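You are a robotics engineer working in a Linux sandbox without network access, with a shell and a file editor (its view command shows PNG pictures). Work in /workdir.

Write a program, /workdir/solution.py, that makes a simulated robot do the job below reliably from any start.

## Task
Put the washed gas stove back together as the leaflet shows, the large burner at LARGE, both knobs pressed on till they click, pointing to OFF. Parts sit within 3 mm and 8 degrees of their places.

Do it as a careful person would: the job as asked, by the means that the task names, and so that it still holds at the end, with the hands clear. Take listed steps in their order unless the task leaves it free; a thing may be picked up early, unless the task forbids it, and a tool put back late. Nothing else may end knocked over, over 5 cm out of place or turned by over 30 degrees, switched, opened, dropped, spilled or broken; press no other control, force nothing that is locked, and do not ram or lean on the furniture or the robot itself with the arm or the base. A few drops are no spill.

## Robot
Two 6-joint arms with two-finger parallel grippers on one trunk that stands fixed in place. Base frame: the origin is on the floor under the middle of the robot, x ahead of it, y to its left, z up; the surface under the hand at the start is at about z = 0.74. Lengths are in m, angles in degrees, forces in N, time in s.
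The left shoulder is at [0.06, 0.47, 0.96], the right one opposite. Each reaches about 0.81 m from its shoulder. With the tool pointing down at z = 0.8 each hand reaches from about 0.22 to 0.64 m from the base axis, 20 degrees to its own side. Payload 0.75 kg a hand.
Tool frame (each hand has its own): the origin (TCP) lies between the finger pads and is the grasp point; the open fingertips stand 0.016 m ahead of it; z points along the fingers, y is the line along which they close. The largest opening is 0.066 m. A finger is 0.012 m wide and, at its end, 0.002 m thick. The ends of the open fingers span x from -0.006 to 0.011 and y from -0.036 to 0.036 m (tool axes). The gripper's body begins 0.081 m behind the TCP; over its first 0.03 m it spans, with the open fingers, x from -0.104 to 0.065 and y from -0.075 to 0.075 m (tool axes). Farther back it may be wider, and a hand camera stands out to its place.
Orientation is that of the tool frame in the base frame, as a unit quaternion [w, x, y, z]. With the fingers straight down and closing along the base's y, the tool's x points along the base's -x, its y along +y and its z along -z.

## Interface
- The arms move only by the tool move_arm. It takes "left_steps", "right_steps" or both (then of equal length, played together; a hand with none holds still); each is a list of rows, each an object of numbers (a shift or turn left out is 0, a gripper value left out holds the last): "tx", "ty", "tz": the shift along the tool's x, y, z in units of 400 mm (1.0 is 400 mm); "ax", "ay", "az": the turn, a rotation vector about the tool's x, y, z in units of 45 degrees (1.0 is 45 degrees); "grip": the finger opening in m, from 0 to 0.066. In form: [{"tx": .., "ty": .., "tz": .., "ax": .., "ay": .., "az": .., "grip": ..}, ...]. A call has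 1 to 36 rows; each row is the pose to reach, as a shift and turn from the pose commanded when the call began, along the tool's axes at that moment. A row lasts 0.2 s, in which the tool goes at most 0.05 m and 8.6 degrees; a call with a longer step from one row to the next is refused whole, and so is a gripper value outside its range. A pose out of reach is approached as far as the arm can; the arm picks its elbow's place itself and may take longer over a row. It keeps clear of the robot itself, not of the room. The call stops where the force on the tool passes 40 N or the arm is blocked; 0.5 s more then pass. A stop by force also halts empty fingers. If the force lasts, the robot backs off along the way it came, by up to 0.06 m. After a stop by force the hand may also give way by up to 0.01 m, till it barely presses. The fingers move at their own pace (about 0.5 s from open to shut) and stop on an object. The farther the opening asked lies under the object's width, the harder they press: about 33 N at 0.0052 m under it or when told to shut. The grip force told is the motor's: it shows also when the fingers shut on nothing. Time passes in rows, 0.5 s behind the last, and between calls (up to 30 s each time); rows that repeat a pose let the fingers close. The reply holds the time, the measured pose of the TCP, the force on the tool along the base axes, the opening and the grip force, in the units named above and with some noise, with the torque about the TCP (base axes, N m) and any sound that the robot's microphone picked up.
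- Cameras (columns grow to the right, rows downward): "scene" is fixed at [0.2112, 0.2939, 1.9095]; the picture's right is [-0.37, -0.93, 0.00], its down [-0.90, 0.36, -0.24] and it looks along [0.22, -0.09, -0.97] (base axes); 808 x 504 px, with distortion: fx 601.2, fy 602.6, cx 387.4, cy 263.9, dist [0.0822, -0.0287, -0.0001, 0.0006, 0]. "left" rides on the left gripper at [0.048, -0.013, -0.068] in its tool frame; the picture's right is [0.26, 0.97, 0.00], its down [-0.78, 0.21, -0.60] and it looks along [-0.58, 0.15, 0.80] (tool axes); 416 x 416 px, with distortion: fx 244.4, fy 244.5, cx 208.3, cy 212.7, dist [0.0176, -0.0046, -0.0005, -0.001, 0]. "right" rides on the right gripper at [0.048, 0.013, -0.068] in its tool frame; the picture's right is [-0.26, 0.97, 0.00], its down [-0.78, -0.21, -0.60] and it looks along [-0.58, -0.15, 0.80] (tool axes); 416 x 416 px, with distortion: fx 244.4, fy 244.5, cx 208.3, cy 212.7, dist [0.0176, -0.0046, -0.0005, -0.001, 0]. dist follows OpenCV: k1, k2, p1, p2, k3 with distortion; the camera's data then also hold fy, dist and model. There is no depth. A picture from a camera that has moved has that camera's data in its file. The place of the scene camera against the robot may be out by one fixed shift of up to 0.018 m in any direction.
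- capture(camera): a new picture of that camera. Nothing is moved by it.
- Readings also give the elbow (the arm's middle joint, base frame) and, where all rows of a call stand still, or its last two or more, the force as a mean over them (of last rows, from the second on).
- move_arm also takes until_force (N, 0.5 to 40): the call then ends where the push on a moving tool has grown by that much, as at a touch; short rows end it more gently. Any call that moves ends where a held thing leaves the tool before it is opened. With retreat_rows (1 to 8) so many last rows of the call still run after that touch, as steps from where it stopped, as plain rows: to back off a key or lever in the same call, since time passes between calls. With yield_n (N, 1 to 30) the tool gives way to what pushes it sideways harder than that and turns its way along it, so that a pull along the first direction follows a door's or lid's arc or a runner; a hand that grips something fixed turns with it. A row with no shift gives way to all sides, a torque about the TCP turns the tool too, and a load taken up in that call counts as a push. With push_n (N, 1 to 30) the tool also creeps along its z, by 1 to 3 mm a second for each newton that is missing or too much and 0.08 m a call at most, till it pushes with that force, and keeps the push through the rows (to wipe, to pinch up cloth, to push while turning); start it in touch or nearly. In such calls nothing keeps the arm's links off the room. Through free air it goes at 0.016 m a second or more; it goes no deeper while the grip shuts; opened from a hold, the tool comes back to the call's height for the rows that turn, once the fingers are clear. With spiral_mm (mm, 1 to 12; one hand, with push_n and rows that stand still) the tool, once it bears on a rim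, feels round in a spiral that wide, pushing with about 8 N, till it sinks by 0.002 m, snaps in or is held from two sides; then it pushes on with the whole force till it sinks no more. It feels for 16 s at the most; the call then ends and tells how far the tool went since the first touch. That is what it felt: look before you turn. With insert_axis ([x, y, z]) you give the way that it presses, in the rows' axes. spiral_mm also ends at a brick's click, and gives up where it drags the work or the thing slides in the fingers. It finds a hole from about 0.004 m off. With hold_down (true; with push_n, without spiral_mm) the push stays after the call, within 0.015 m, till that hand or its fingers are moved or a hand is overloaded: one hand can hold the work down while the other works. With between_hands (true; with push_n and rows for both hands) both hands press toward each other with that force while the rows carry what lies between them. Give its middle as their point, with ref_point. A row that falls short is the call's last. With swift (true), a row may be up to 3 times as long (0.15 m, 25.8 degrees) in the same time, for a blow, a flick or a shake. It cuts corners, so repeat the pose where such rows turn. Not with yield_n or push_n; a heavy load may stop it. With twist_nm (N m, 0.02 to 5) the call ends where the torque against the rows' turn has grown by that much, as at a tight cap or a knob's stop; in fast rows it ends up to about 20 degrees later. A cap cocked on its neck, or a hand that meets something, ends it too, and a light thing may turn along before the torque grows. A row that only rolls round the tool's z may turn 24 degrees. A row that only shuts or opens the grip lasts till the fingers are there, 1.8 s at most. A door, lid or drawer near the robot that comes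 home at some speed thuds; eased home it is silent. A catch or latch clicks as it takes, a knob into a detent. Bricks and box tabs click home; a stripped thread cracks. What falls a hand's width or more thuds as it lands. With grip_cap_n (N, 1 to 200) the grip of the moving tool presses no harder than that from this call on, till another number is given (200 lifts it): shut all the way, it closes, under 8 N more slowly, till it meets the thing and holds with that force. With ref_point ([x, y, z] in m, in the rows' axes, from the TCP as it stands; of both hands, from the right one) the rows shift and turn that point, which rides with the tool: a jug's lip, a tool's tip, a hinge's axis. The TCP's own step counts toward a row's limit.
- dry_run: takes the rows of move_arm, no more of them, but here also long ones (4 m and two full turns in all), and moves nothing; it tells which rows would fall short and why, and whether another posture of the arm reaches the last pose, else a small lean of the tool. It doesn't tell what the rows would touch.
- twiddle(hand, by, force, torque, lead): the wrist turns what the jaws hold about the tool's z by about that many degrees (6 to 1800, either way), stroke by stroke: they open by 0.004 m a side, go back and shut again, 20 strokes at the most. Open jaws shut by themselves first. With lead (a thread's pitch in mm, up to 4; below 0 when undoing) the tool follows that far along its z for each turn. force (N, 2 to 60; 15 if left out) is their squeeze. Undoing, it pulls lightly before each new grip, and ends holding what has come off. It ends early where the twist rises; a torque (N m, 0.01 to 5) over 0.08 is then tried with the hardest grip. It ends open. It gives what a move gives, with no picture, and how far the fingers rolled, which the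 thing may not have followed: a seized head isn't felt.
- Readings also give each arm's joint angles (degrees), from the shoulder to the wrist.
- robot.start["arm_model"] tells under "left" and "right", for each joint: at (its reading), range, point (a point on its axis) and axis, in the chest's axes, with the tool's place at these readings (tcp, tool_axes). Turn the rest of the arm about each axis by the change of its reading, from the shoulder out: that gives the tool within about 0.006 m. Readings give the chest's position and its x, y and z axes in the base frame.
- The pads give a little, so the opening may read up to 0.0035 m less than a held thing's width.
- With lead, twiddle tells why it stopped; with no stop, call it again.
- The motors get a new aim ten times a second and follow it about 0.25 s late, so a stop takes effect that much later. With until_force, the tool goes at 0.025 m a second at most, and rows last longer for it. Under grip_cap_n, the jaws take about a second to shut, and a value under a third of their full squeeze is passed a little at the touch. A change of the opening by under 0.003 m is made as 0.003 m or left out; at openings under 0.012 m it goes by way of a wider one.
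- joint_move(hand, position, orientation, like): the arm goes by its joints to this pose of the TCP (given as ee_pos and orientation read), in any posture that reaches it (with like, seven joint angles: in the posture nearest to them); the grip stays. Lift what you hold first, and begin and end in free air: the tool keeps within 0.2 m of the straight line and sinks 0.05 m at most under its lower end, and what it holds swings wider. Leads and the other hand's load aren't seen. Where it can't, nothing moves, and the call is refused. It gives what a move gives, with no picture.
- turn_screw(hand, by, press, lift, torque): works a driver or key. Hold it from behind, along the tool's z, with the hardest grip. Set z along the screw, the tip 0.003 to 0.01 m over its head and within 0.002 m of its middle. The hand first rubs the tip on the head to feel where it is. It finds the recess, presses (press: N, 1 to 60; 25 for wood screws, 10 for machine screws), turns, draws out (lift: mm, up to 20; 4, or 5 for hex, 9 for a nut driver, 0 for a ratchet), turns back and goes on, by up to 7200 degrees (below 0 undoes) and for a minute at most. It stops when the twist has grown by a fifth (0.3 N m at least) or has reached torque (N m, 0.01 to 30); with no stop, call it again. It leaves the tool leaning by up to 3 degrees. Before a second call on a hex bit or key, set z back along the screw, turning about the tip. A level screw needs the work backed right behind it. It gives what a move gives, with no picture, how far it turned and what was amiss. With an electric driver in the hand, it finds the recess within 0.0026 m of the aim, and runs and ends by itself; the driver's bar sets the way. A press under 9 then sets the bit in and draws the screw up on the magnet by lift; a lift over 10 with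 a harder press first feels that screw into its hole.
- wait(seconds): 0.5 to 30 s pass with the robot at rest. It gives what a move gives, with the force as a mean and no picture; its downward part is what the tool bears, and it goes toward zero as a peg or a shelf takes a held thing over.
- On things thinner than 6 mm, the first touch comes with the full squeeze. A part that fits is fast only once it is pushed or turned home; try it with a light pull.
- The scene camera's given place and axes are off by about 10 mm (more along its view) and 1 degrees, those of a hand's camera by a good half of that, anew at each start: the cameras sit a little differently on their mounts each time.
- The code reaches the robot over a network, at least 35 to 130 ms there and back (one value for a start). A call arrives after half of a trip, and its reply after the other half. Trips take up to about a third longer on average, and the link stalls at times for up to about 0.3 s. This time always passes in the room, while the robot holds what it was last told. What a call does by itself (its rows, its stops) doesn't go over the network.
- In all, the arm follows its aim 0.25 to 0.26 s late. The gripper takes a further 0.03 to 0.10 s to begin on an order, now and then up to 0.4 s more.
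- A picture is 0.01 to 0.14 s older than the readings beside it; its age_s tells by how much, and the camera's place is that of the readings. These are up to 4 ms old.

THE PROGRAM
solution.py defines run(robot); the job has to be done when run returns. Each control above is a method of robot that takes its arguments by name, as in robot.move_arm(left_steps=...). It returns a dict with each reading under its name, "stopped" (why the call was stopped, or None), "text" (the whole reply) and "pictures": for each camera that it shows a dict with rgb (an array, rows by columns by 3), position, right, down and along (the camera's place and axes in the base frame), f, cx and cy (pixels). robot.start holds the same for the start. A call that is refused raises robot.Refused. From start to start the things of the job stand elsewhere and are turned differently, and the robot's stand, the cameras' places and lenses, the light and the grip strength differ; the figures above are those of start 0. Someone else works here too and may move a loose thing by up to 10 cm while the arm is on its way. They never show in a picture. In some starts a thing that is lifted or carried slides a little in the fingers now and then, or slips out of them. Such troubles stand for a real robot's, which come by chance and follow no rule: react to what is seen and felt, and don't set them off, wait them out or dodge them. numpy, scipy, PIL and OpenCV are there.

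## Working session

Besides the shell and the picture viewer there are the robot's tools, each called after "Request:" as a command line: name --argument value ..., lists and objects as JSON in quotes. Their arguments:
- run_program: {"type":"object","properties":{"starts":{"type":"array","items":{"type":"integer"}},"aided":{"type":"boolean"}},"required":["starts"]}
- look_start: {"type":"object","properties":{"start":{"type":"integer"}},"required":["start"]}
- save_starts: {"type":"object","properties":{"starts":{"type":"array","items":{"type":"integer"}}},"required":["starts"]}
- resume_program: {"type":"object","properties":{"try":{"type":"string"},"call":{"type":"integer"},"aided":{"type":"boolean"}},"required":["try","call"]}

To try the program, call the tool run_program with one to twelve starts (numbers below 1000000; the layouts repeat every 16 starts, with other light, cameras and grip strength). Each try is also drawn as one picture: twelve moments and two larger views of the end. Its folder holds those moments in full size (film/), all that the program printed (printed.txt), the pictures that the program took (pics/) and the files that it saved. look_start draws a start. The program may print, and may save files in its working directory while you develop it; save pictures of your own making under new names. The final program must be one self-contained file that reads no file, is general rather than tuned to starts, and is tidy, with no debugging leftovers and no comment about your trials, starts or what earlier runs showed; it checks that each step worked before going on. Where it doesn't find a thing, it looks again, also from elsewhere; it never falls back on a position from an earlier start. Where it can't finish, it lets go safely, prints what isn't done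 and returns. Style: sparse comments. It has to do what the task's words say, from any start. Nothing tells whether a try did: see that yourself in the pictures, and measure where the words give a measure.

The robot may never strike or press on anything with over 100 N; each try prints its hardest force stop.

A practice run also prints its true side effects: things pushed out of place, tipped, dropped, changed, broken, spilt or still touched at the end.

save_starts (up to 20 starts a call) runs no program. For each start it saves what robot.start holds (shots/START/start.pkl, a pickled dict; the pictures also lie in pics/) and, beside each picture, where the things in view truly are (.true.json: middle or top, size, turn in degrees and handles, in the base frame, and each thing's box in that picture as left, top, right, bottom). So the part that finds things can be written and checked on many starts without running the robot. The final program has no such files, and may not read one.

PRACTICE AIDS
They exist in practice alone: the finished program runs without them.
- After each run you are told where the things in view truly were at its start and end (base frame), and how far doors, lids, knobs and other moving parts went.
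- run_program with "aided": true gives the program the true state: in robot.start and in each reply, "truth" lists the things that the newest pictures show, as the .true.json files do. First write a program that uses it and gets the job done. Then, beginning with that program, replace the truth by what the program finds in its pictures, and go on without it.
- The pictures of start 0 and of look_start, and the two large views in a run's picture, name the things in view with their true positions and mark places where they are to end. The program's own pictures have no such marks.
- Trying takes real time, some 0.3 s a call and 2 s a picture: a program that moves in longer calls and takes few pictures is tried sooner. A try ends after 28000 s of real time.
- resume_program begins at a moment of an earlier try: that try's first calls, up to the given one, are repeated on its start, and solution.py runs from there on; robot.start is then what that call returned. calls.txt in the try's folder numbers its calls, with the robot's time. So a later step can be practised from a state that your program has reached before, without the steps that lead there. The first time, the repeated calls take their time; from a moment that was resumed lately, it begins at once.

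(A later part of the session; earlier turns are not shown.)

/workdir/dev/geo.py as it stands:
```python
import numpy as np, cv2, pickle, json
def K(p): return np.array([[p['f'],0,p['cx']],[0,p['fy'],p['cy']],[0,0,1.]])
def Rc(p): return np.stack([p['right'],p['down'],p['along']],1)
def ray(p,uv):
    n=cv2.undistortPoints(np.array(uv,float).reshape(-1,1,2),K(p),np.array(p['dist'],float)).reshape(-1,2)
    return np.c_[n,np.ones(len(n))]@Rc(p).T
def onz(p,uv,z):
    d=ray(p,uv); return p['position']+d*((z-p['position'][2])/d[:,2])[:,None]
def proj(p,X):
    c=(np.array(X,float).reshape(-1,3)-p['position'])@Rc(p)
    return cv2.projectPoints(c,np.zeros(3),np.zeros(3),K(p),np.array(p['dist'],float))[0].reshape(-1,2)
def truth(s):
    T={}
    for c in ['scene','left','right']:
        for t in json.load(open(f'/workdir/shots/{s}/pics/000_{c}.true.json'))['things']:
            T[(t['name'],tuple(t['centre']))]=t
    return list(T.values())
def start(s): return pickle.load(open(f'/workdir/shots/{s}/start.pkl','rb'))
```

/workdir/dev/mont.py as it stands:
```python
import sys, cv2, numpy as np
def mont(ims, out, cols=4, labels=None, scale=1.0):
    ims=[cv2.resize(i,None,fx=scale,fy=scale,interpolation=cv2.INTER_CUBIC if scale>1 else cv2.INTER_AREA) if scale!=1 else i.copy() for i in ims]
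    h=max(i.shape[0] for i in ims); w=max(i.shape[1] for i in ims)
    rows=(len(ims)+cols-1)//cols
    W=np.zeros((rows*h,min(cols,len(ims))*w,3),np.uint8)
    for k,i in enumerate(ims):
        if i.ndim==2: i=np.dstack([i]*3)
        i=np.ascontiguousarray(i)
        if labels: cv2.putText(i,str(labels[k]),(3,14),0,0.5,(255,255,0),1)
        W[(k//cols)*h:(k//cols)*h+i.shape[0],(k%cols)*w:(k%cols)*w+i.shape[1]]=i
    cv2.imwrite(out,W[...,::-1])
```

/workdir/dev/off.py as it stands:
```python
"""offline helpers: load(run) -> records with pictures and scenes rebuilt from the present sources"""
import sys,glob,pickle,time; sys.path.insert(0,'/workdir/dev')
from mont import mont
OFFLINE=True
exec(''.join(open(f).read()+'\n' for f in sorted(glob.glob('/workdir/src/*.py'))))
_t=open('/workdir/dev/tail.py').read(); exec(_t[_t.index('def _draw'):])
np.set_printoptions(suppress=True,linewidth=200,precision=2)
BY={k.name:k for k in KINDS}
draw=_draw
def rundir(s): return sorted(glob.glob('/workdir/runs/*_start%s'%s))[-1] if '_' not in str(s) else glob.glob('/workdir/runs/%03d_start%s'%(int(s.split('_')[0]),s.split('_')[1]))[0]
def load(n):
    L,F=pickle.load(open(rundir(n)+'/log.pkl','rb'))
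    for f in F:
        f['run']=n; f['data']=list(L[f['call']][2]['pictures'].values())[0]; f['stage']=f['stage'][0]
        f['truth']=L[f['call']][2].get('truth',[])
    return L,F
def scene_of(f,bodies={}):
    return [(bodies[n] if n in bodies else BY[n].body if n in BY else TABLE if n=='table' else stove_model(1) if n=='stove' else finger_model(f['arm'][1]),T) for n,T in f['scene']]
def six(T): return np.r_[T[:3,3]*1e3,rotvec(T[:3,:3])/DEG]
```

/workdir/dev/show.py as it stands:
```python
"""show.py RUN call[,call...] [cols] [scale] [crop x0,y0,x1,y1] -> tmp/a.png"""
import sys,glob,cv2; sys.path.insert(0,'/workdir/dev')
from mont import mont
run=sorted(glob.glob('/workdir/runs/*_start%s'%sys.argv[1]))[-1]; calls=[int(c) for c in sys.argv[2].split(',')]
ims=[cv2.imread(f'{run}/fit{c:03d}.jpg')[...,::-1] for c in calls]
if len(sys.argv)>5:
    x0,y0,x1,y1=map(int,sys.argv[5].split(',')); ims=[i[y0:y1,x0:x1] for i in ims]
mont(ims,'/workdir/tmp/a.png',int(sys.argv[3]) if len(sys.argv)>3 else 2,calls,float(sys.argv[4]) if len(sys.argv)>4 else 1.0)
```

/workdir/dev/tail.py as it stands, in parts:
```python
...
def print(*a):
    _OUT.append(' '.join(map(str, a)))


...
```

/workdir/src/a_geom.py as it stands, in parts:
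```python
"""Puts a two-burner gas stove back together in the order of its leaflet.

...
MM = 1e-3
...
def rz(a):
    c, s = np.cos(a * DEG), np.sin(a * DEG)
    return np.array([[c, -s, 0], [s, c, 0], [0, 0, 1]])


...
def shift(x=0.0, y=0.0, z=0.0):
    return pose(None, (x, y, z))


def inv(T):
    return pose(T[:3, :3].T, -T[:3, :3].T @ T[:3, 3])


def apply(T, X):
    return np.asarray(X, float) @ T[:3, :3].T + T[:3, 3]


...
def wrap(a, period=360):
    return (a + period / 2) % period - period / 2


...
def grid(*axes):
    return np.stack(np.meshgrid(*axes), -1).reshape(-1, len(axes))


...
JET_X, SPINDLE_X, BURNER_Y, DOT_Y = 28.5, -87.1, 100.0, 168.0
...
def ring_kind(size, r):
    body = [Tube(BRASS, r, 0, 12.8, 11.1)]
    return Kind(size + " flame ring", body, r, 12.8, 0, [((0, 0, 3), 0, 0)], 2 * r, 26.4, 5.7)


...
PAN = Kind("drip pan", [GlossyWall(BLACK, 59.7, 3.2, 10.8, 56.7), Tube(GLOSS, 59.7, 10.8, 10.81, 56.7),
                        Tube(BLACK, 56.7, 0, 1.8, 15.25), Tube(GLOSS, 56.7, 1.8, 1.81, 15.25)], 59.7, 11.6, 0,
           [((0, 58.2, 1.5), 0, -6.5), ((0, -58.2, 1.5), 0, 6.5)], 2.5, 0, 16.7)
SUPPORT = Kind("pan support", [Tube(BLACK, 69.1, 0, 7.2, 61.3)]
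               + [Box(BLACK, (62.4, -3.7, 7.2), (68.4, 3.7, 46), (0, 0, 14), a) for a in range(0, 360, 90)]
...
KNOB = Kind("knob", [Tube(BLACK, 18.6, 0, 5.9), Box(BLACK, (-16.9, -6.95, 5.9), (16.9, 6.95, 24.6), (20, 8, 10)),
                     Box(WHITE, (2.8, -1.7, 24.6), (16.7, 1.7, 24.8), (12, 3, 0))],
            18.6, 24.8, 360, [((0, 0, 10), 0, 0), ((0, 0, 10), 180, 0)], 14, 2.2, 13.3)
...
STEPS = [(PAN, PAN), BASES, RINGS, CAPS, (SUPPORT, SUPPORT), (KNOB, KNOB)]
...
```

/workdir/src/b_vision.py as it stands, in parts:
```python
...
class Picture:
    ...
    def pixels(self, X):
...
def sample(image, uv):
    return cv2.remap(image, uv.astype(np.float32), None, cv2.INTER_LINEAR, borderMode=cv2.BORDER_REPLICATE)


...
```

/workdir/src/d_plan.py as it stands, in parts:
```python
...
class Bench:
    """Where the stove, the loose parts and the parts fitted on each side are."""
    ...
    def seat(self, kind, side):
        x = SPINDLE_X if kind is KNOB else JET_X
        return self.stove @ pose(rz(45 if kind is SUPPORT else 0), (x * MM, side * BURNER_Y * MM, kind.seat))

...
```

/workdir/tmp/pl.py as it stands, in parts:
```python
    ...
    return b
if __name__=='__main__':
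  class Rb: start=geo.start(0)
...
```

```bash
cd /workdir && grep -v " view\|survey" runs/019_start115/trace.txt | sed -e 's/ err .*\] m / m /' | cut -c1-160 | grep -v sight | sed -n '4,200p' | tail -75
```

```text
346   watch [ 0.4 -2.3 18. ] lean 1.3  m 0.78/92 0.58/45 0.50/382 0.75/147 F [-1.0, 0.6, -0.7] [ 0.3  0.   1.7 -0.4 -0.5  0. ]
349   watch [ 1.  -0.2 10.6] lean 0.4  m 0.70/92 0.55/30 0.48/396 0.56/113 F [1.1, -0.5, -0.3] [ 0.1  0.1  1.7 -0.1 -0.5  0. ]
352   watch [ 1.6 -1.6 -0.2] lean 0.7  m 0.44/90 0.12/22 0.43/438 0.27/82 F [4.1, -2.7, 2.0] [ 0.7 -0.   1.9 -0.2  0.5  0. ]
356   watch [ 0.8 -2.9  4.5] lean 1.7  m 0.69/92 0.54/23 0.43/410 0.27/89 F [1.6, -1.2, -0.3] [ 0.1  0.1  1.7 -0.1 -0.5  0. ]
360   watch [ 1.1 -0.6  2.5] lean 1.3  m 0.53/92 0.29/23 0.44/430 0.28/81 F [-4.3, 2.1, 0.2] [ 0.   0.   1.5  0.4 -1.3  0. ]
364   CHECK [ 1.  -1.  -0.3] lean 0.3  m 0.69/85 0.50/32 0.49/321 0.67/61 F [-1.5, 1.1, 0.1] 
364 PICK large burner cap left tilt 24 t=806
373   hold [ 1.2  0.   1.   0.9 -0.4  0. ] lean 1.2 w 57.0 m 0.91
374    !! stopped in row 5 (left hand): the held thing left the tool; the commanded pose is now the measured one ['stopped in row 5 (left hand): the held thing 
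Trying again: the left arm was stopped: stopped in row 5 (left hand): the held thing left the tool; the commanded pose is now the measured one
380 PICK large burner cap left tilt 24 t=841
392   hold [ 0.7  0.1  0.4  0.5 -0.6  0. ] lean 0.7 w 56.8 m 0.92
395   watch [ 2.4  2.7 39. ] lean 0.7  m 0.74/112 0.69/25 0.51/374 0.89/127 0.59/115 F [1.8, -0.1, -1.4] [ 0.6  0.1  0.3  0.4 -0.4  0. ]
397   watch [ 0.   0.8 19.5] lean 0.4  m 0.67/111 0.85/25 0.52/374 0.92/71 0.74/73 F [-0.5, 0.1, -1.9] [ 0.5  0.1  0.3  0.4 -0.4  0. ]
400   watch [0.3 0.8 4.6] lean 0.7  m 0.55/108 0.88/22 0.52/383 0.89/72 0.86/55 F [0.3, 1.0, -1.7] [ 0.2  0.1  0.4  0.2 -0.4  0. ]
404   watch [ 2.4 -0.3  0.5] lean 0.7  m 0.59/109 0.84/22 0.52/385 0.84/78 0.88/55 F [0.9, -0.3, 1.9] [0.7 0.1 0.4 0.3 1.3 0. ]
408   watch [-0.3  0.7  0.8] lean 0.2  m 0.60/110 0.88/22 0.52/386 0.88/73 0.94/50 F [-2.2, 1.1, -1.4] [0.7 0.  0.3 0.4 1.1 0. ]
412   CHECK [-0.2  0.9  0.3] lean 0.8  m 0.60/132 0.90/46 0.54/374 0.89/61 0.91/45 F [2.3, -0.6, -1.0] 
412 PICK small burner cap left tilt 54 t=908
426   hold [-0.1 -0.   2.1  0.1 -4.9  0. ] lean 4.2 w 42.5 m 0.72
429   watch [-27.8  16.3  71.5] lean 2.6  m 0.42/79 0.79/56 0.55/282 0.92/70 0.72/100 F [-5.7, 2.4, 2.6] [-0.1  0.   1.1 -0.3 -1.9  0. ]
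Trying again: the left arm cannot reach there
the left arm cannot reach there
Traceback (most recent call last):
  File "solution.py", line 1362, in do_step
    elif self.fit_part(arm, part, side):
         ~~~~~~~~~~~~~^^^^^^^^^^^^^^^^^
  File "solution.py", line 1423, in g
    r = f(*a, **k)
  File "solution.py", line 1257, in fit_part
    arm.steer(*aim(kind.entry + 0.016), tries=1)
    ~~~~~~~~~^^^^^^^^^^^^^^^^^^^^^^^^^^^^^^^^^^^
  File "solution.py", line 782, in steer
    raise Miss("the %s arm cannot reach there" % self.name)
<run_path>.Miss: the left arm cannot reach there

During handling of the above exception, another exception occurred:

Traceback (most recent call last):
  File "solution.py", line 1383, in run
    job.do_step(kind, side)
    ~~~~~~~~~~~^^^^^^^^^^^^
  File "solution.py", line 1371, in do_step
    self.clear_hand()
    ~~~~~~~~~~~~~~~^^
  File "solution.py", line 1332, in clear_hand
    arm.rise(0.04)
    ~~~~~~~~^^^^^^
  File "solution.py", line 761, in rise
    self.steer(shift(z=height) @ self.pose, PAD, tries=1, touching=True)
    ~~~~~~~~~~^^^^^^^^^^^^^^^^^^^^^^^^^^^^^^^^^^^^^^^^^^^^^^^^^^^^^^^^^^
  File "solution.py", line 782, in steer
    raise Miss("the %s arm cannot reach there" % self.name)
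<run_path>.Miss: the left arm cannot reach there

During handling of the above exception, another exception occurred:

Traceback (most recent call last):
  File "solution.py", line 1498, in run
    _run(_Rec(robot))
    ~~~~^^^^^^^^^^^^^
  File "solution.py", line 1386, in run
    job.clear_hand()
    ~~~~~~~~~~~~~~^^
  File "solution.py", line 1332, in clear_hand
    arm.rise(0.04)
    ~~~~~~~~^^^^^^
  File "solution.py", line 761, in rise
    self.steer(shift(z=height) @ self.pose, PAD, tries=1, touching=True)
    ~~~~~~~~~~^^^^^^^^^^^^^^^^^^^^^^^^^^^^^^^^^^^^^^^^^^^^^^^^^^^^^^^^^^
  File "solution.py", line 782, in steer
    raise Miss("the %s arm cannot reach there" % self.name)
<run_path>.Miss: the left arm cannot reach there

cpu 195 s, pictures 141
```

```bash
cd /workdir && time python3 tmp/pl.py 2>&1 | cut -c1-330
```

```text
 0 [0.59 0.17] l19:1.7 l36:4.0 l30:2.8 l30:3.0 l18:1.7 l30:2.7 l18:2.0 l30:2.7 l18:1.5 r45:4.5 l18:2.2 l18:1.8 1s
 1 [0.57 0.19] l19:1.7 l31:2.4 l18:1.6 l24:2.4 l18:2.0 l30:2.7 l18:2.1 l24:2.3 l18:1.5 r24:4.2(0.65,-0.14>0.35,-0.09)l24:1.6 l18:2.5 l10:4.5(0.31,0.16>0.30,0.11)l18:1.9 5s
 2 [0.58 0.15] l19:1.7 r12:6.0(0.41,-0.22>0.43,-0.13)l36:3.3 l24:1.9 l35:2.9 l18:1.9 l30:3.0 l18:2.3 l35:2.8 l18:1.7 r18:4.2(0.64,-0.25>0.36,-0.13)l30:2.0 l18:2.0 l18:2.6 5s
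 3 [0.66 0.15] l19:2.0 ROOM[small burner cap]l24:3.0(0.46,-0.05>0.58,0.42)r19:8.7(0.53,-0.24>0.45,-0.05)l45:6.5 l45:4.4 l54:7.2 l24:2.4 l54:7.0 l24:2.5 l54:6.7 l24:1.8 r35:7.1(0.73,-0.22>0.45,-0.18)l45:3.7 l18:3.5 l35:3.5 14s
 4 [0.59 0.02] l19:2.0 r25:2.3 l24:2.1 r30:2.6 l24:2.2 r30:2.7 l24:2.3 r30:3.1 l18:1.6 r24:1.9 l10:4.7(0.42,0.15>0.36,0.14)l18:2.0 r18:2.0 4s
 5 [0.55 0.13] l19:1.7 r31:3.1 r10:4.0(0.50,-0.18>0.32,-0.08)l18:1.7 l30:3.1 l18:2.1 l30:2.9 l18:2.0 l30:2.6 l18:1.5 r30:2.6 l18:2.3 r30:3.3 4s
 6 [0.59 0.15] l19:1.7 r45:5.8 l24:1.7 l35:3.6 l18:1.9 l35:3.0 l18:2.0 l35:3.0 l18:1.5 r40:5.9 l18:1.9 l18:4.7(0.43,0.02>0.49,0.48)l18:2.1 6s
 7 [0.55 0.16] l19:1.7 l36:3.8 l18:1.7 l30:2.8 l18:1.9 l24:2.3 l18:2.3 l30:2.4 l18:1.5 r40:3.1 l18:2.1 l0:4.8(0.27,0.12>0.32,0.04)l18:1.8 5s
 8 [0.56 0.13] l19:1.7 r36:3.5 l18:2.0 l30:2.6 l18:2.0 l30:2.6 l18:2.0 l30:2.6 l18:1.6 r35:2.6 l18:3.2 l18:1.9 1s
 9 [0.56 0.03] l19:1.8 r19:2.0 l24:2.2 l10:4.7(0.39,0.19>0.33,0.12)r30:2.3 l18:1.8 r24:3.0 l18:2.2 r24:2.4 l18:1.5 r24:1.7 l18:2.9 r18:2.9 5s
10 [0.65 0.18] l19:1.9 r12:5.6(0.48,-0.14>0.42,-0.12)l36:3.5 l24:2.1 l45:4.3 l18:2.2 l45:4.2 l24:2.2 l45:4.3 l24:1.9 r45:8.2(0.72,-0.16>0.43,-0.14)l35:2.7 l18:2.7 l24:2.3 7s
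11 [0.54 0.2 ] l19:1.7 l31:2.6 l18:1.8 l24:2.6 l18:2.1 l18:2.1 l18:2.9 l24:2.1 l18:1.5 r45:3.8 l0:6.1(0.28,0.41>0.56,0.54)l18:1.9 l18:2.9 4s
12 [0.59 0.23] l19:1.7 l36:3.4 l18:1.6 l24:3.1 l18:1.8 l24:2.5 l18:2.1 l24:1.9 l18:1.7 r18:3.9(0.63,-0.14>0.37,-0.01)l18:1.6 l18:2.2 l18:2.4 2s
13 [0.61 0.19] l19:1.7 ROOM[large burner base]l18:2.3(0.42,0.00>0.53,0.58)r12:4.5(0.50,-0.20>0.41,-0.02)l25:2.3 l18:1.7 l35:3.8 l18:1.8 r18:5.1(0.50,-0.09>0.43,-0.03)l35:2.9 l18:2.2 l35:2.9 l18:1.6 r57:7.4 l18:3.0 l18:2.4 19s
14 [0.59 0.09] l19:1.8 r36:3.3 l30:2.5 r45:4.3 l18:2.2 r40:4.2 l18:2.1 r45:4.1 l18:1.5 r35:2.5 l18:1.9 r30:2.6 1s
15 [0.58 0.23] l19:1.6 l31:2.3 l18:1.6 l18:3.2 l18:2.3 l24:2.1 l18:1.9 l24:2.0 l18:1.5 r45:6.4(0.70,-0.10>0.36,-0.05)l18:1.5 l18:2.2 l18:2.2 2s
real	1m24.904s
user	1m25.030s
sys	0m0.065s
```

```bash
cd /workdir && cat > tmp/jet.py <<'EOF'
import sys,os; sys.path.insert(0,'dev')
from off import *
def jet(pic,S,side):
    T=S@shift(JET_X*MM,side*BURNER_Y*MM); eye=inv(T)[:3,3]
    a,z=grid(np.arctan2(eye[1],eye[0])+np.linspace(-0.7,0.7,7),np.arange(5,13,1.5)).T
    uv=pic.pixels(apply(T,np.c_[13.65*np.cos(a),13.65*np.sin(a),z]*MM))
    L=sample(pic.look,uv[None])[0]
    return np.median(L,0), np.percentile(L[:,1],25)
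ims=[];lab=[]
for r in ['19_109','19_115','19_116','19_118','18_101','18_107']:
    d=rundir(r)
    if not os.path.exists(d+'/snap.pkl'): continue
    L,F=load(r); S=pickle.load(open(d+'/snap.pkl','rb')); byc={f['call']:f for f in F}
    for s in S:
        if s['kind']!='drip pan': continue
        for w in s['watches']:
            f=byc[w['call']]; pic=Picture(f['data']); st=[T for n,T in f['scene'] if n=='stove'][0]
            if w['off'][2]<0.025: print(r,w['call'],'held' if w['held'] else 'free',(w['off']*1e3).round(1),*jet(pic,st,s['side']))
EOF
python3 tmp/jet.py
```

```text
19_109 53 held [-1.1  0.3 19.3] [0.27 0.31 0.21] 0.2952465
19_109 57 held [-0.2  0.   1.5] [0.1  0.5  0.39] 0.4724407
19_109 61 free [-0.7  0.5  1. ] [0.1  0.52 0.4 ] 0.4783733
19_109 123 held [ 0.5 -1.2 22.9] [0.28 0.32 0.22] 0.30094332
19_109 126 held [ 1.3 -1.1  1.9] [0.14 0.57 0.38] 0.53628016
19_109 129 held [ 1.6 -1.7  2.7] [0.16 0.57 0.37] 0.5258294
19_109 133 held [ 1.8 -2.3  2.1] [0.14 0.58 0.36] 0.52168465
19_109 137 free [ 2.3 -3.9  2.4] [0.14 0.55 0.39] 0.51418996
19_115 54 held [-0.9  0.6 19.9] [0.4  0.28 0.2 ] 0.2740695
19_115 57 held [-1.6  0.3  1.3] [0.22 0.7  0.45] 0.6525494
19_115 61 held [-0.1 -0.6  1. ] [0.19 0.66 0.43] 0.6270213
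19_115 65 free [0.1 0.2 0.1] [0.16 0.63 0.43] 0.6091709
19_115 124 held [ 0.6  0.4 18.7] [0.45 0.21 0.14] 0.20627204
19_115 128 held [ 3.1 -1.4  2.4] [0.38 0.78 0.46] 0.7374056
19_115 132 held [-0.2  1.3 18.3] [0.44 0.22 0.15] 0.20935374
19_115 136 held [ 4.5 -1.9  2.6] [0.45 0.8  0.48] 0.7477099
19_115 139 held [ 0.8  0.3 18.8] [0.47 0.22 0.14] 0.20811598
19_115 143 held [ 3.6 -0.6  3.2] [0.37 0.78 0.46] 0.7227948
19_115 147 held [-0.3  1.6 17.8] [0.97 0.22 0.15] 0.210832
19_115 150 held [ 1.9  0.8 21.4] [0.48 0.22 0.14] 0.20617849
19_115 153 held [ 1.7  1.5 19.5] [0.62 0.23 0.16] 0.21204893
19_115 157 held [ 4.7 -1.3  2.3] [0.38 0.78 0.46] 0.7311565
19_115 161 held [ 1.4  0.4 24.4] [0.45 0.22 0.13] 0.19730288
19_115 165 held [2.8 0.2 2.9] [0.28 0.73 0.44] 0.71579814
19_115 192 held [-2.5  1.3 23.6] [0.41 0.29 0.2 ] 0.21260777
19_115 195 held [ 0.2 -0.7 21.3] [0.46 0.35 0.24] 0.21915957
19_115 198 held [ 0.2 -2.1  0.7] [0.35 0.79 0.48] 0.76838243
19_115 202 held [ 0.7 -1.3  0.4] [0.32 0.79 0.48] 0.7457557
19_115 206 free [ 0.4 -0.5  0.8] [0.17 0.67 0.43] 0.62152827
19_116 85 held [ 0.6 -0.1 18.2] [0.27 0.3  0.21] 0.28832948
19_116 89 held [ 1.2 -0.6  0.4] [0.1  0.53 0.41] 0.49742487
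19_116 93 free [ 1.  -0.3 -0.6] [0.12 0.56 0.41] 0.52800274
19_116 115 held [ 0.6 -0.  20.7] [0.44 0.29 0.2 ] 0.28550383
19_116 119 held [0.2 1.1 2.6] [0.2  0.69 0.46] 0.65410084
19_116 123 held [ 0.7 -0.2 19. ] [0.43 0.28 0.18] 0.26754227
19_116 126 held [-0.5  0.7  1.2] [0.19 0.68 0.47] 0.64940745
19_116 130 free [-0.2  0.2  1.1] [0.15 0.62 0.42] 0.5761688
19_118 72 held [ 1.   0.7 19.8] [0.31 0.32 0.21] 0.3068755
19_118 75 held [-1.5  0.5  2.2] [0.16 0.64 0.43] 0.60729015
19_118 79 held [-0.9 -0.6  1.2] [0.14 0.61 0.44] 0.5881933
19_118 83 free [ 0.2 -0.1 -0.1] [0.13 0.58 0.39] 0.54132664
19_118 104 held [-0.4 -0.3 21.4] [0.31 0.17 0.1 ] 0.17113493
19_118 107 held [1.7 1.1 1. ] [0.3  0.75 0.46] 0.7001006
19_118 111 held [0.8 0.9 0.9] [0.29 0.74 0.46] 0.678539
19_118 115 free [ 0.9 -0.6  0. ] [0.18 0.68 0.46] 0.6574795
```

```bash
cd /workdir && python3 - <<'EOF'
import re
s=open('tmp/jet.py').read()
s=s.replace("""    L=sample(pic.look,uv[None])[0]
    return np.median(L,0), np.percentile(L[:,1],25)""","""    def chroma(uv):
        r,g,b=np.median(sample(pic.rgb.astype(np.float32),uv[None])[0],0); return round(float((r-b)/(r+g+b+3)),2),[int(r),int(g),int(b)]
    a,r=grid(np.linspace(0,6.28,12),[4,7,10]).T
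    top=pic.pixels(apply(T,np.c_[r*np.cos(a),r*np.sin(a),0*a+16.8]*MM))
    a,r=grid(np.arctan2(eye[1],eye[0])+np.linspace(-0.7,0.7,7),[22,26,30]).T
    fl=pic.pixels(apply(T,np.c_[r*np.cos(a),r*np.sin(a),0*a+2]*MM))
    return chroma(uv),chroma(top),chroma(fl)""")
open('tmp/jet.py','w').write(s)
EOF
python3 tmp/jet.py | cut -c1-150 | awk 'NR%2==1 || NR<8'; python3 dev/show.py 109 123,126,137 3 0.6
```

```text
19_109 53 held [-1.1  0.3 19.3] (0.22, [36, 27, 17]) (0.54, [104, 63, 7]) (0.19, [37, 28, 19])
19_109 57 held [-0.2  0.   1.5] (0.56, [19, 10, 0]) (0.49, [122, 77, 15]) (0.26, [32, 23, 13])
19_109 61 free [-0.7  0.5  1. ] (0.55, [19, 9, 1]) (0.54, [106, 64, 7]) (0.26, [27, 20, 11])
19_109 123 held [ 0.5 -1.2 22.9] (0.23, [37, 28, 17]) (0.47, [53, 31, 8]) (0.22, [32, 25, 15])
19_109 126 held [ 1.3 -1.1  1.9] (0.51, [25, 15, 1]) (0.44, [120, 76, 22]) (0.3, [31, 21, 10])
19_109 129 held [ 1.6 -1.7  2.7] (0.51, [28, 17, 2]) (0.43, [122, 77, 25]) (0.27, [33, 23, 13])
19_109 133 held [ 1.8 -2.3  2.1] (0.54, [26, 15, 1]) (0.43, [118, 75, 23]) (0.31, [33, 25, 11])
19_115 54 held [-0.9  0.6 19.9] (0.18, [50, 40, 28]) (0.52, [125, 77, 12]) (0.15, [52, 43, 33])
19_115 61 held [-0.1 -0.6  1. ] (0.55, [34, 20, 1]) (0.44, [172, 113, 31]) (0.27, [43, 30, 18])
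19_115 124 held [ 0.6  0.4 18.7] (0.14, [53, 46, 35]) (0.26, [132, 103, 55]) (0.13, [56, 47, 37])
19_115 132 held [-0.2  1.3 18.3] (0.13, [53, 45, 35]) (0.29, [126, 95, 47]) (0.14, [53, 44, 34])
19_115 139 held [ 0.8  0.3 18.8] (0.13, [56, 48, 37]) (0.26, [132, 104, 55]) (0.13, [56, 49, 37])
19_115 147 held [-0.3  1.6 17.8] (0.13, [115, 97, 76]) (0.35, [133, 93, 39]) (0.13, [50, 43, 32])
19_115 153 held [ 1.7  1.5 19.5] (0.17, [78, 62, 45]) (0.24, [112, 90, 50]) (0.13, [50, 43, 32])
19_115 161 held [ 1.4  0.4 24.4] (0.13, [53, 46, 36]) (0.12, [116, 100, 81]) (0.21, [110, 86, 56])
19_115 192 held [-2.5  1.3 23.6] (0.19, [52, 41, 28]) (0.24, [73, 55, 33]) (0.12, [46, 39, 31])
19_115 198 held [ 0.2 -2.1  0.7] (0.53, [61, 38, 4]) (0.33, [163, 108, 53]) (0.36, [84, 55, 24])
19_115 206 free [ 0.4 -0.5  0.8] (0.55, [31, 17, 1]) (0.47, [157, 97, 24]) (0.35, [40, 27, 11])
19_116 89 held [ 1.2 -0.6  0.4] (0.56, [20, 9, 1]) (0.46, [142, 91, 22]) (0.26, [36, 26, 15])
19_116 115 held [ 0.6 -0.  20.7] (0.19, [56, 45, 31]) (0.5, [128, 79, 14]) (0.17, [54, 44, 31])
19_116 123 held [ 0.7 -0.2 19. ] (0.17, [53, 43, 30]) (0.51, [152, 95, 16]) (0.17, [52, 42, 30])
19_116 130 free [-0.2  0.2  1.1] (0.54, [26, 15, 1]) (0.5, [168, 107, 19]) (0.23, [44, 33, 20])
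19_118 75 held [-1.5  0.5  2.2] (0.57, [29, 16, 0]) (0.47, [158, 103, 23]) (0.25, [41, 30, 18])
19_118 83 free [ 0.2 -0.1 -0.1] (0.55, [24, 13, 1]) (0.52, [138, 85, 12]) (0.24, [37, 27, 17])
19_118 107 held [1.7 1.1 1. ] (0.54, [52, 33, 3]) (0.2, [167, 134, 87]) (0.21, [82, 65, 42])
19_118 115 free [ 0.9 -0.6  0. ] (0.58, [33, 19, 1]) (0.37, [133, 92, 34]) (0.32, [38, 26, 12])
```

View /workdir/tmp/a.png

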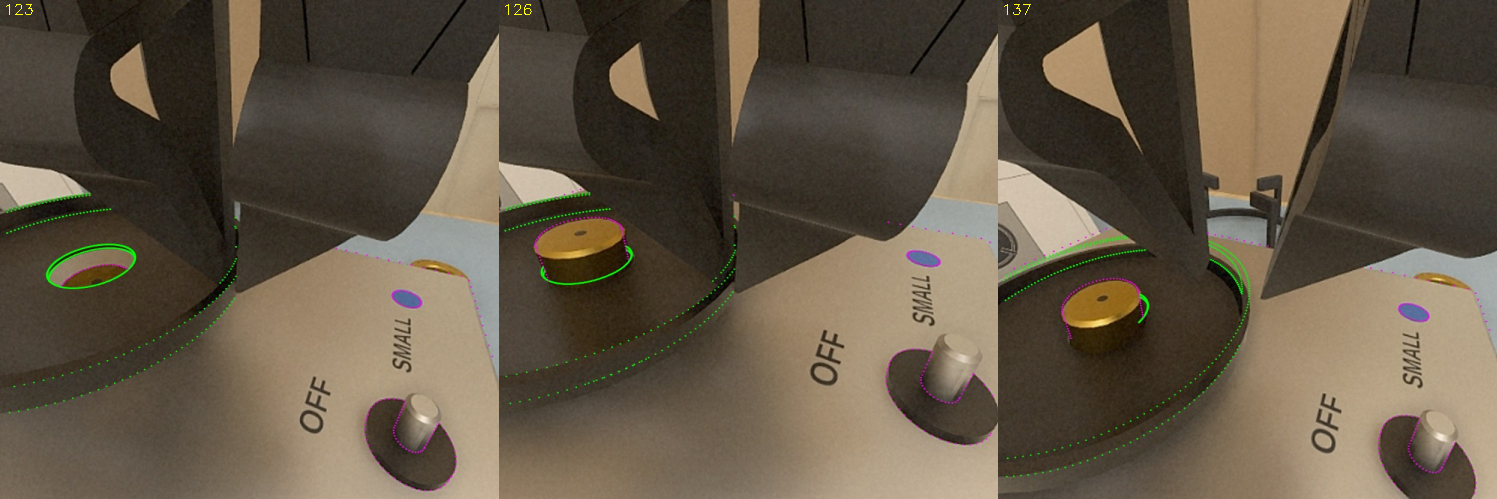

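```bash
cd /workdir && cat > dev/score.py <<'EOF'
"""score.py rundirs: true errors (mm) of the fitted parts from the aided logs, beside the program's own estimates"""
import sys,pickle,glob,os; sys.path.insert(0,'/workdir/dev')
from off import *
ZM={'drip pan':.807,'burner base':.819,'flame ring':.834,'burner cap':.842,'pan support':.831,'knob':.817}
def score(d,verbose=False):
    L,F=pickle.load(open(d+'/log.pkl','rb')); S=pickle.load(open(d+'/snap.pkl','rb'))
    TR=[(i,t) for i,l in enumerate(L) for t in l[2].get('truth',[]) if l[0] in('capture','start')]
    st=[t for i,t in TR if 'gas stove' in t['name']]
    if not st: return None
    moved=np.linalg.norm(np.subtract(st[0]['centre'],st[-1]['centre']))
    st=st[-1]; R=rz(st['yaw']+90); out=[]; rows=[]
    for kinds in STEPS:
        for k,side in zip(kinds,(1,-1)):
            ideal=np.array(st['centre'])+R@[-0.094 if k is KNOB else 0.0215,0.1*side,0]
            z=[v for n,v in ZM.items() if n in k.name][0]
            C=[t for i,t in TR if k.name in t['name'] and np.linalg.norm((t['centre']-ideal)[:2])<0.02]
            mine=[s for s in S if s['kind']==k.name and s['side']==side and s['watches']]
            if not C or not mine: out.append('   -   '); continue
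            t=C[-1]; e=R.T@(t['centre']-ideal)*1e3; e[2]=(t['centre'][2]-z)*1e3
            yaw=wrap(t['yaw']-st['yaw'],k.period) if k.period else 0
            out.append('%.1f%s%s%s'%(np.hypot(*e[:2]),'z%+.0f'%e[2] if abs(e[2])>1.1 else '','y%+.0f'%yaw if abs(yaw)>2.5 else '','t%.0f'%t['tilt'] if t.get('tilt',0)>2 else ''))
            rows.append((k.name,side,e,mine[-1]))
    return out,rows,moved
if __name__=='__main__':
    for d in sys.argv[1:]:
        r=score(d)
        if r is None: print(d,'no truth'); continue
        tr=open(d+'/trace.txt').read()
        print(os.path.basename(d),' '.join(r[0]),'| stove moved %.0f'%(r[2]*1e3),'retries',tr.count('Trying again'),'slips',tr.count('!! stopped in row')and tr.count('Trying again: the left arm was stopped')+tr.count('Trying again: the right arm was stopped'),tr.strip().split('\n')[-1])
EOF
python3 dev/score.py runs/019_*; python3 - <<'EOF'
import sys; sys.path.insert(0,'/workdir/dev')
from score import *
np.set_printoptions(precision=1)
for d in sorted(glob.glob('/workdir/runs/019_*')):
    out,rows,_=score(d); S=pickle.load(open(d+'/snap.pkl','rb'))
    for side in (1,-1):
        print(d[-3:],side,'true',[ (n[-4:],e[:2].round(1).tolist()) for n,s,e,m in rows if s==side])
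        b=None; txt=[]
        for s in S:
            if s['side']==side and s['watches'] and s['watches'][-1]['stack']:
                b=Bench(s['stove'],1); txt.append([((inv(b.seat(PAN,side))@T)[:2,3]*1e3).round(1).tolist() for T in s['watches'][-1]['stack'][:4]])
        print('    pan est',[t[0] for t in txt]); print('    last',txt[-1] if txt else None)
EOF
```

```text
019_start109 1.1 2.2    -       -       -       -       -       -       -       -       -       -    | stove moved 0 retries 5 slips 0 cpu 135 s, pictures 72
019_start115 2.3 1.9 0.4 1.9 0.4 1.9 1.0    -       -       -       -       -    | stove moved 0 retries 3 slips 1 cpu 195 s, pictures 141
019_start116 2.6 1.4 1.3 1.4 1.3 0.5 1.3 0.9 2.3 0.5 1.9 0.7 | stove moved 0 retries 2 slips 1 cpu 206 s, pictures 152
019_start118 0.9 1.3 0.5 1.4 0.5 1.6 0.5 2.9 1.0 3.4 0.4 1.4 | stove moved 0 retries 4 slips 4 cpu 210 s, pictures 155
109 1 true [(' pan', [1.0, 0.3])]
    pan est []
    last None
109 -1 true [(' pan', [2.0, -0.9])]
    pan est []
    last None
115 1 true [(' pan', [2.2, -0.4]), ('base', [0.2, -0.4]), ('ring', [0.2, -0.4]), (' cap', [-0.7, 0.7])]
    pan est [[1.3, 0.2], [1.9, 0.7], [2.5, 0.5]]
    last [[2.5, 0.5], [0.5, 0.7], [0.3, 0.7]]
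115 -1 true [(' pan', [1.8, 0.6]), ('base', [1.8, 0.6]), ('ring', [1.8, 0.6])]
    pan est [[0.4, -0.3], [0.6, -0.9], [0.7, -1.4], [0.7, -1.4]]
    last [[0.7, -1.4], [0.1, -0.5], [1.0, -0.9]]
116 1 true [(' pan', [2.2, -1.4]), ('base', [1.2, -0.4]), ('ring', [1.2, -0.4]), (' cap', [1.2, -0.4]), ('port', [2.3, 0.6]), ('knob', [1.7, 0.6])]
    pan est [[1.7, -0.2], [1.8, -0.3], [1.6, -0.2], [1.3, -0.9], [1.3, -0.9]]
    last [[1.3, -0.9], [-0.3, 0.2], [0.7, -0.3], [1.5, -0.6]]
116 -1 true [(' pan', [-0.3, -1.4]), ('base', [-0.3, -1.4]), ('ring', [-0.2, -0.4]), (' cap', [0.8, -0.4]), ('port', [-0.2, -0.4]), ('knob', [0.3, 0.6])]
    pan est [[0.4, 0.5], [1.5, 1.1], [1.4, 0.8], [0.6, -0.1], [0.6, -0.1]]
    last [[0.6, -0.1], [-0.2, -0.3], [0.3, 0.6], [1.6, 1.5]]
118 1 true [(' pan', [0.8, 0.4]), ('base', [-0.2, 0.4]), ('ring', [-0.2, 0.4]), (' cap', [-0.2, 0.4]), ('port', [0.8, -0.6]), ('knob', [0.2, 0.4])]
    pan est [[1.1, 0.6], [1.3, 0.6], [1.5, 0.5], [1.0, -0.2], [1.0, -0.2]]
    last [[1.0, -0.2], [-0.3, 0.2], [-0.4, 0.1], [0.4, -1.0]]
118 -1 true [(' pan', [1.2, 0.4]), ('base', [0.2, 1.4]), ('ring', [-0.8, 1.3]), (' cap', [-1.8, 2.3]), ('port', [0.2, 3.4]), ('knob', [-0.3, 1.3])]
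    pan est [[1.4, -1.2], [1.7, -1.8], [1.7, -2.1], [1.9, -1.7], [1.9, -1.7]]
    last [[1.9, -1.7], [0.3, -1.4], [-0.3, -1.0], [0.1, 0.2]]
```

```bash
cd /workdir && grep -v " view\|survey\|sight" runs/019_start118/trace.txt | awk '/PICK/{p=($0~/right/)} p' | cut -c1-215 | sed -n '1,70p'; python3 - <<'EOF'
import sys; sys.path.insert(0,'/workdir/dev')
from off import *
L,F=load('19_118')
seen={}
for l in L:
    for t in l[2].get('truth',[]): seen[t['name']+str(t['centre'][1]>0.15)]=t
for t in seen.values():
    if 'stove' in t['name'] or 'support' in t['name']: print(t)
EOF
```

```text
 83 PICK drip pan right tilt 45 t=217
 96   hold [ 0.1 -0.2  0.1  0.3  0.9 -0.4] lean 0.8 w 3.1 m 0.65
 99   watch [-0.4  1.3 47.9] lean 1.1  err [ 0.4 -2.4 -0.1] [0.  0.  0.2] m 0.56/533 0.58/73 F [-1.1, -0.5, -1.1] [ 0.  -0.3 -0.1  0.9  1.3 -0.1]
101   watch [-0.4  1.6 31.3] lean 0.7  err [ 0.2 -2.1 -0.2] [-0.  -0.   0.1] m 0.57/532 0.67/61 F [2.3, 2.3, -0.7] [ 0.1 -0.2 -0.4  1.   1.2 -0.7]
104   watch [-0.4 -0.3 21.4] lean 0.5  err [ 0.3 -1.8  0.3] [ 0.  -0.   0.1] m 0.55/531 0.71/48 F [-3.0, -2.0, -0.7] [ 0.2 -0.1 -0.4  1.   1.1 -0.7]
107   watch [1.7 1.1 1. ] lean 0.8  err [ 0.4 -1.4  0.4] [ 0.1 -0.   0.1] m 0.49/344 0.70/75 F [0.7, 0.1, 0.0] [ 0.3 -0.  -0.7  2.1  1.  -1.4]
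111   watch [0.8 0.9 0.9] lean 0.3  err [ 0.3 -1.2  0.1] [-0.   0.   0.1] m 0.45/373 0.64/80 F [-2.6, -1.9, -0.7] [ 0.3  0.  -0.7  2.3  1.2 -1.4]
115   CHECK [ 0.9 -0.6  0. ] lean 0.3  err [-0.  -1.1  0.8] [-0.1  0.1 -0. ] m 0.29/494 0.44/120 F [1.2, 1.3, 0.0] 
320 PICK pan support right tilt 40 t=720
334   hold [-0.8 -0.   0.  -0.5 -0.1  0.2] lean 0.7 w 7.7 m 0.80
335    !! stopped in row 13 (right hand): the held thing left the tool; the commanded pose is now the measured one ['stopped in row 13 (right hand): the held thing left the tool; the commanded pose is now the measur
Trying again: the right arm was stopped: stopped in row 13 (right hand): the held thing left the tool; the commanded pose is now the measured one
341 PICK pan support right tilt 45 t=773
354   hold [-0.1 -0.   0.1  0.3  0.6  0.1] lean 1.6 w 7.7 m 0.84
357   watch [-3.3 -2.  34.8] lean 1.5 yaw 0.1 err [ 0.4 -0.4  1. ] [-0.3  0.   0.1] m 0.63/444 0.55/56 0.34/285 0.73/26 0.80/23 0.71/45 F [1.3, 0.7, -2.1] [-0.1 -0.1 -0.1  0.3  0.7 -0. ]
359   watch [-2.8 -3.7 23.5] lean 0.4 yaw -0.2 err [ 0.2 -0.2  1.1] [-0.2  0.   0.1] m 0.67/418 0.48/51 0.31/321 0.78/38 0.77/26 0.51/33 F [-2.5, -2.3, -3.1] [-0.5 -0.  -0.6  0.2  0.3  0. ]
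362   watch [ 1.9 -2.8 12.4] lean 0.2 yaw -0.1 err [ 0.2 -0.1  1.2] [-0.2  0.1  0. ] m 0.67/404 0.68/40 0.24/323 0.79/37 0.78/25 0.43/34 F [-0.6, 0.3, -2.8] [-0.6  0.  -0.8  0.1  0.2  0.1]
365   watch [-0.5 -2.2 13.1] lean 0.6 yaw 0.0 err [ 0.2 -0.3  1.1] [-0.2  0.1  0. ] m 0.66/420 0.63/39 0.28/302 0.84/37 0.81/25 0.49/34 F [-0.5, -0.7, -2.4] [-0.6  0.  -0.8  0.1  0.2  0.1]
369   watch [ 1.7 -1.2  2.2] lean 1.2 yaw -0.1 err [ 0.2 -0.1  1.3] [-0.1  0.1  0. ] m 0.70/306 0.66/24 0.26/359 0.69/46 0.78/25 0.69/35 F [1.5, 1.9, -0.8] [-0.7  0.  -0.9 -0.1  2.1 -0. ]
372   watch [ 2.1 -0.9  0.6] lean 0.1 yaw -0.5 err [ 0.5 -0.   1.2] [-0.2  0.1  0. ] m 0.73/328 0.67/25 0.38/349 0.74/54 0.83/25 0.66/32 F [-5.7, -4.7, 2.7] [-0.7 -0.  -0.9 -1.   2.6 -0.1]
376   watch [ 1.2 -0.3  1.4] lean 0.3 yaw 0.1 err [ 0.5 -0.1  1.3] [-0.2  0.1  0. ] m 0.69/330 0.66/26 0.39/351 0.58/55 0.85/33 0.70/33 F [2.6, 2.1, -1.8] [-0.8 -0.  -0.9 -0.6  2.7 -0. ]
380   CHECK [ 1.  -0.5  0.2] lean 0.4 yaw 0.1 err [ 0.6 -0.5  1.2] [-0.2  0.   0.1] m 0.74/320 0.53/52 0.32/371 0.57/63 0.71/33 0.68/60 F [0.7, 1.1, 0.7] 
{'name': 'table-top gas stove', 'centre': [0.595, 0.147, 0.782], 'size': [0.404, 0.245, 0.072], 'yaw': -91.0, 'tilt': 0, 'foot_top_z': [0.746, 0.818]}
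{'name': 'pan support', 'centre': [0.619, 0.246, 0.831], 'size': [0.138, 0.138, 0.061], 'yaw': -1.0, 'tilt': 0, 'foot_top_z': [0.801, 0.862]}
{'name': 'pan support', 'centre': [0.615, 0.05, 0.831], 'size': [0.138, 0.138, 0.061], 'yaw': -91.0, 'tilt': 0, 'foot_top_z': [0.801, 0.862]}
{'name': 'stove knob', 'centre': [0.503, 0.249, 0.817], 'size': [0.037, 0.037, 0.025], 'yaw': -92.0, 'tilt': 0, 'foot_top_z': [0.804, 0.829]}
{'name': 'stove knob', 'centre': [0.499, 0.05, 0.817], 'size': [0.037, 0.037, 0.025], 'yaw': -92.0, 'tilt': 0, 'foot_top_z': [0.804, 0.829]}
```

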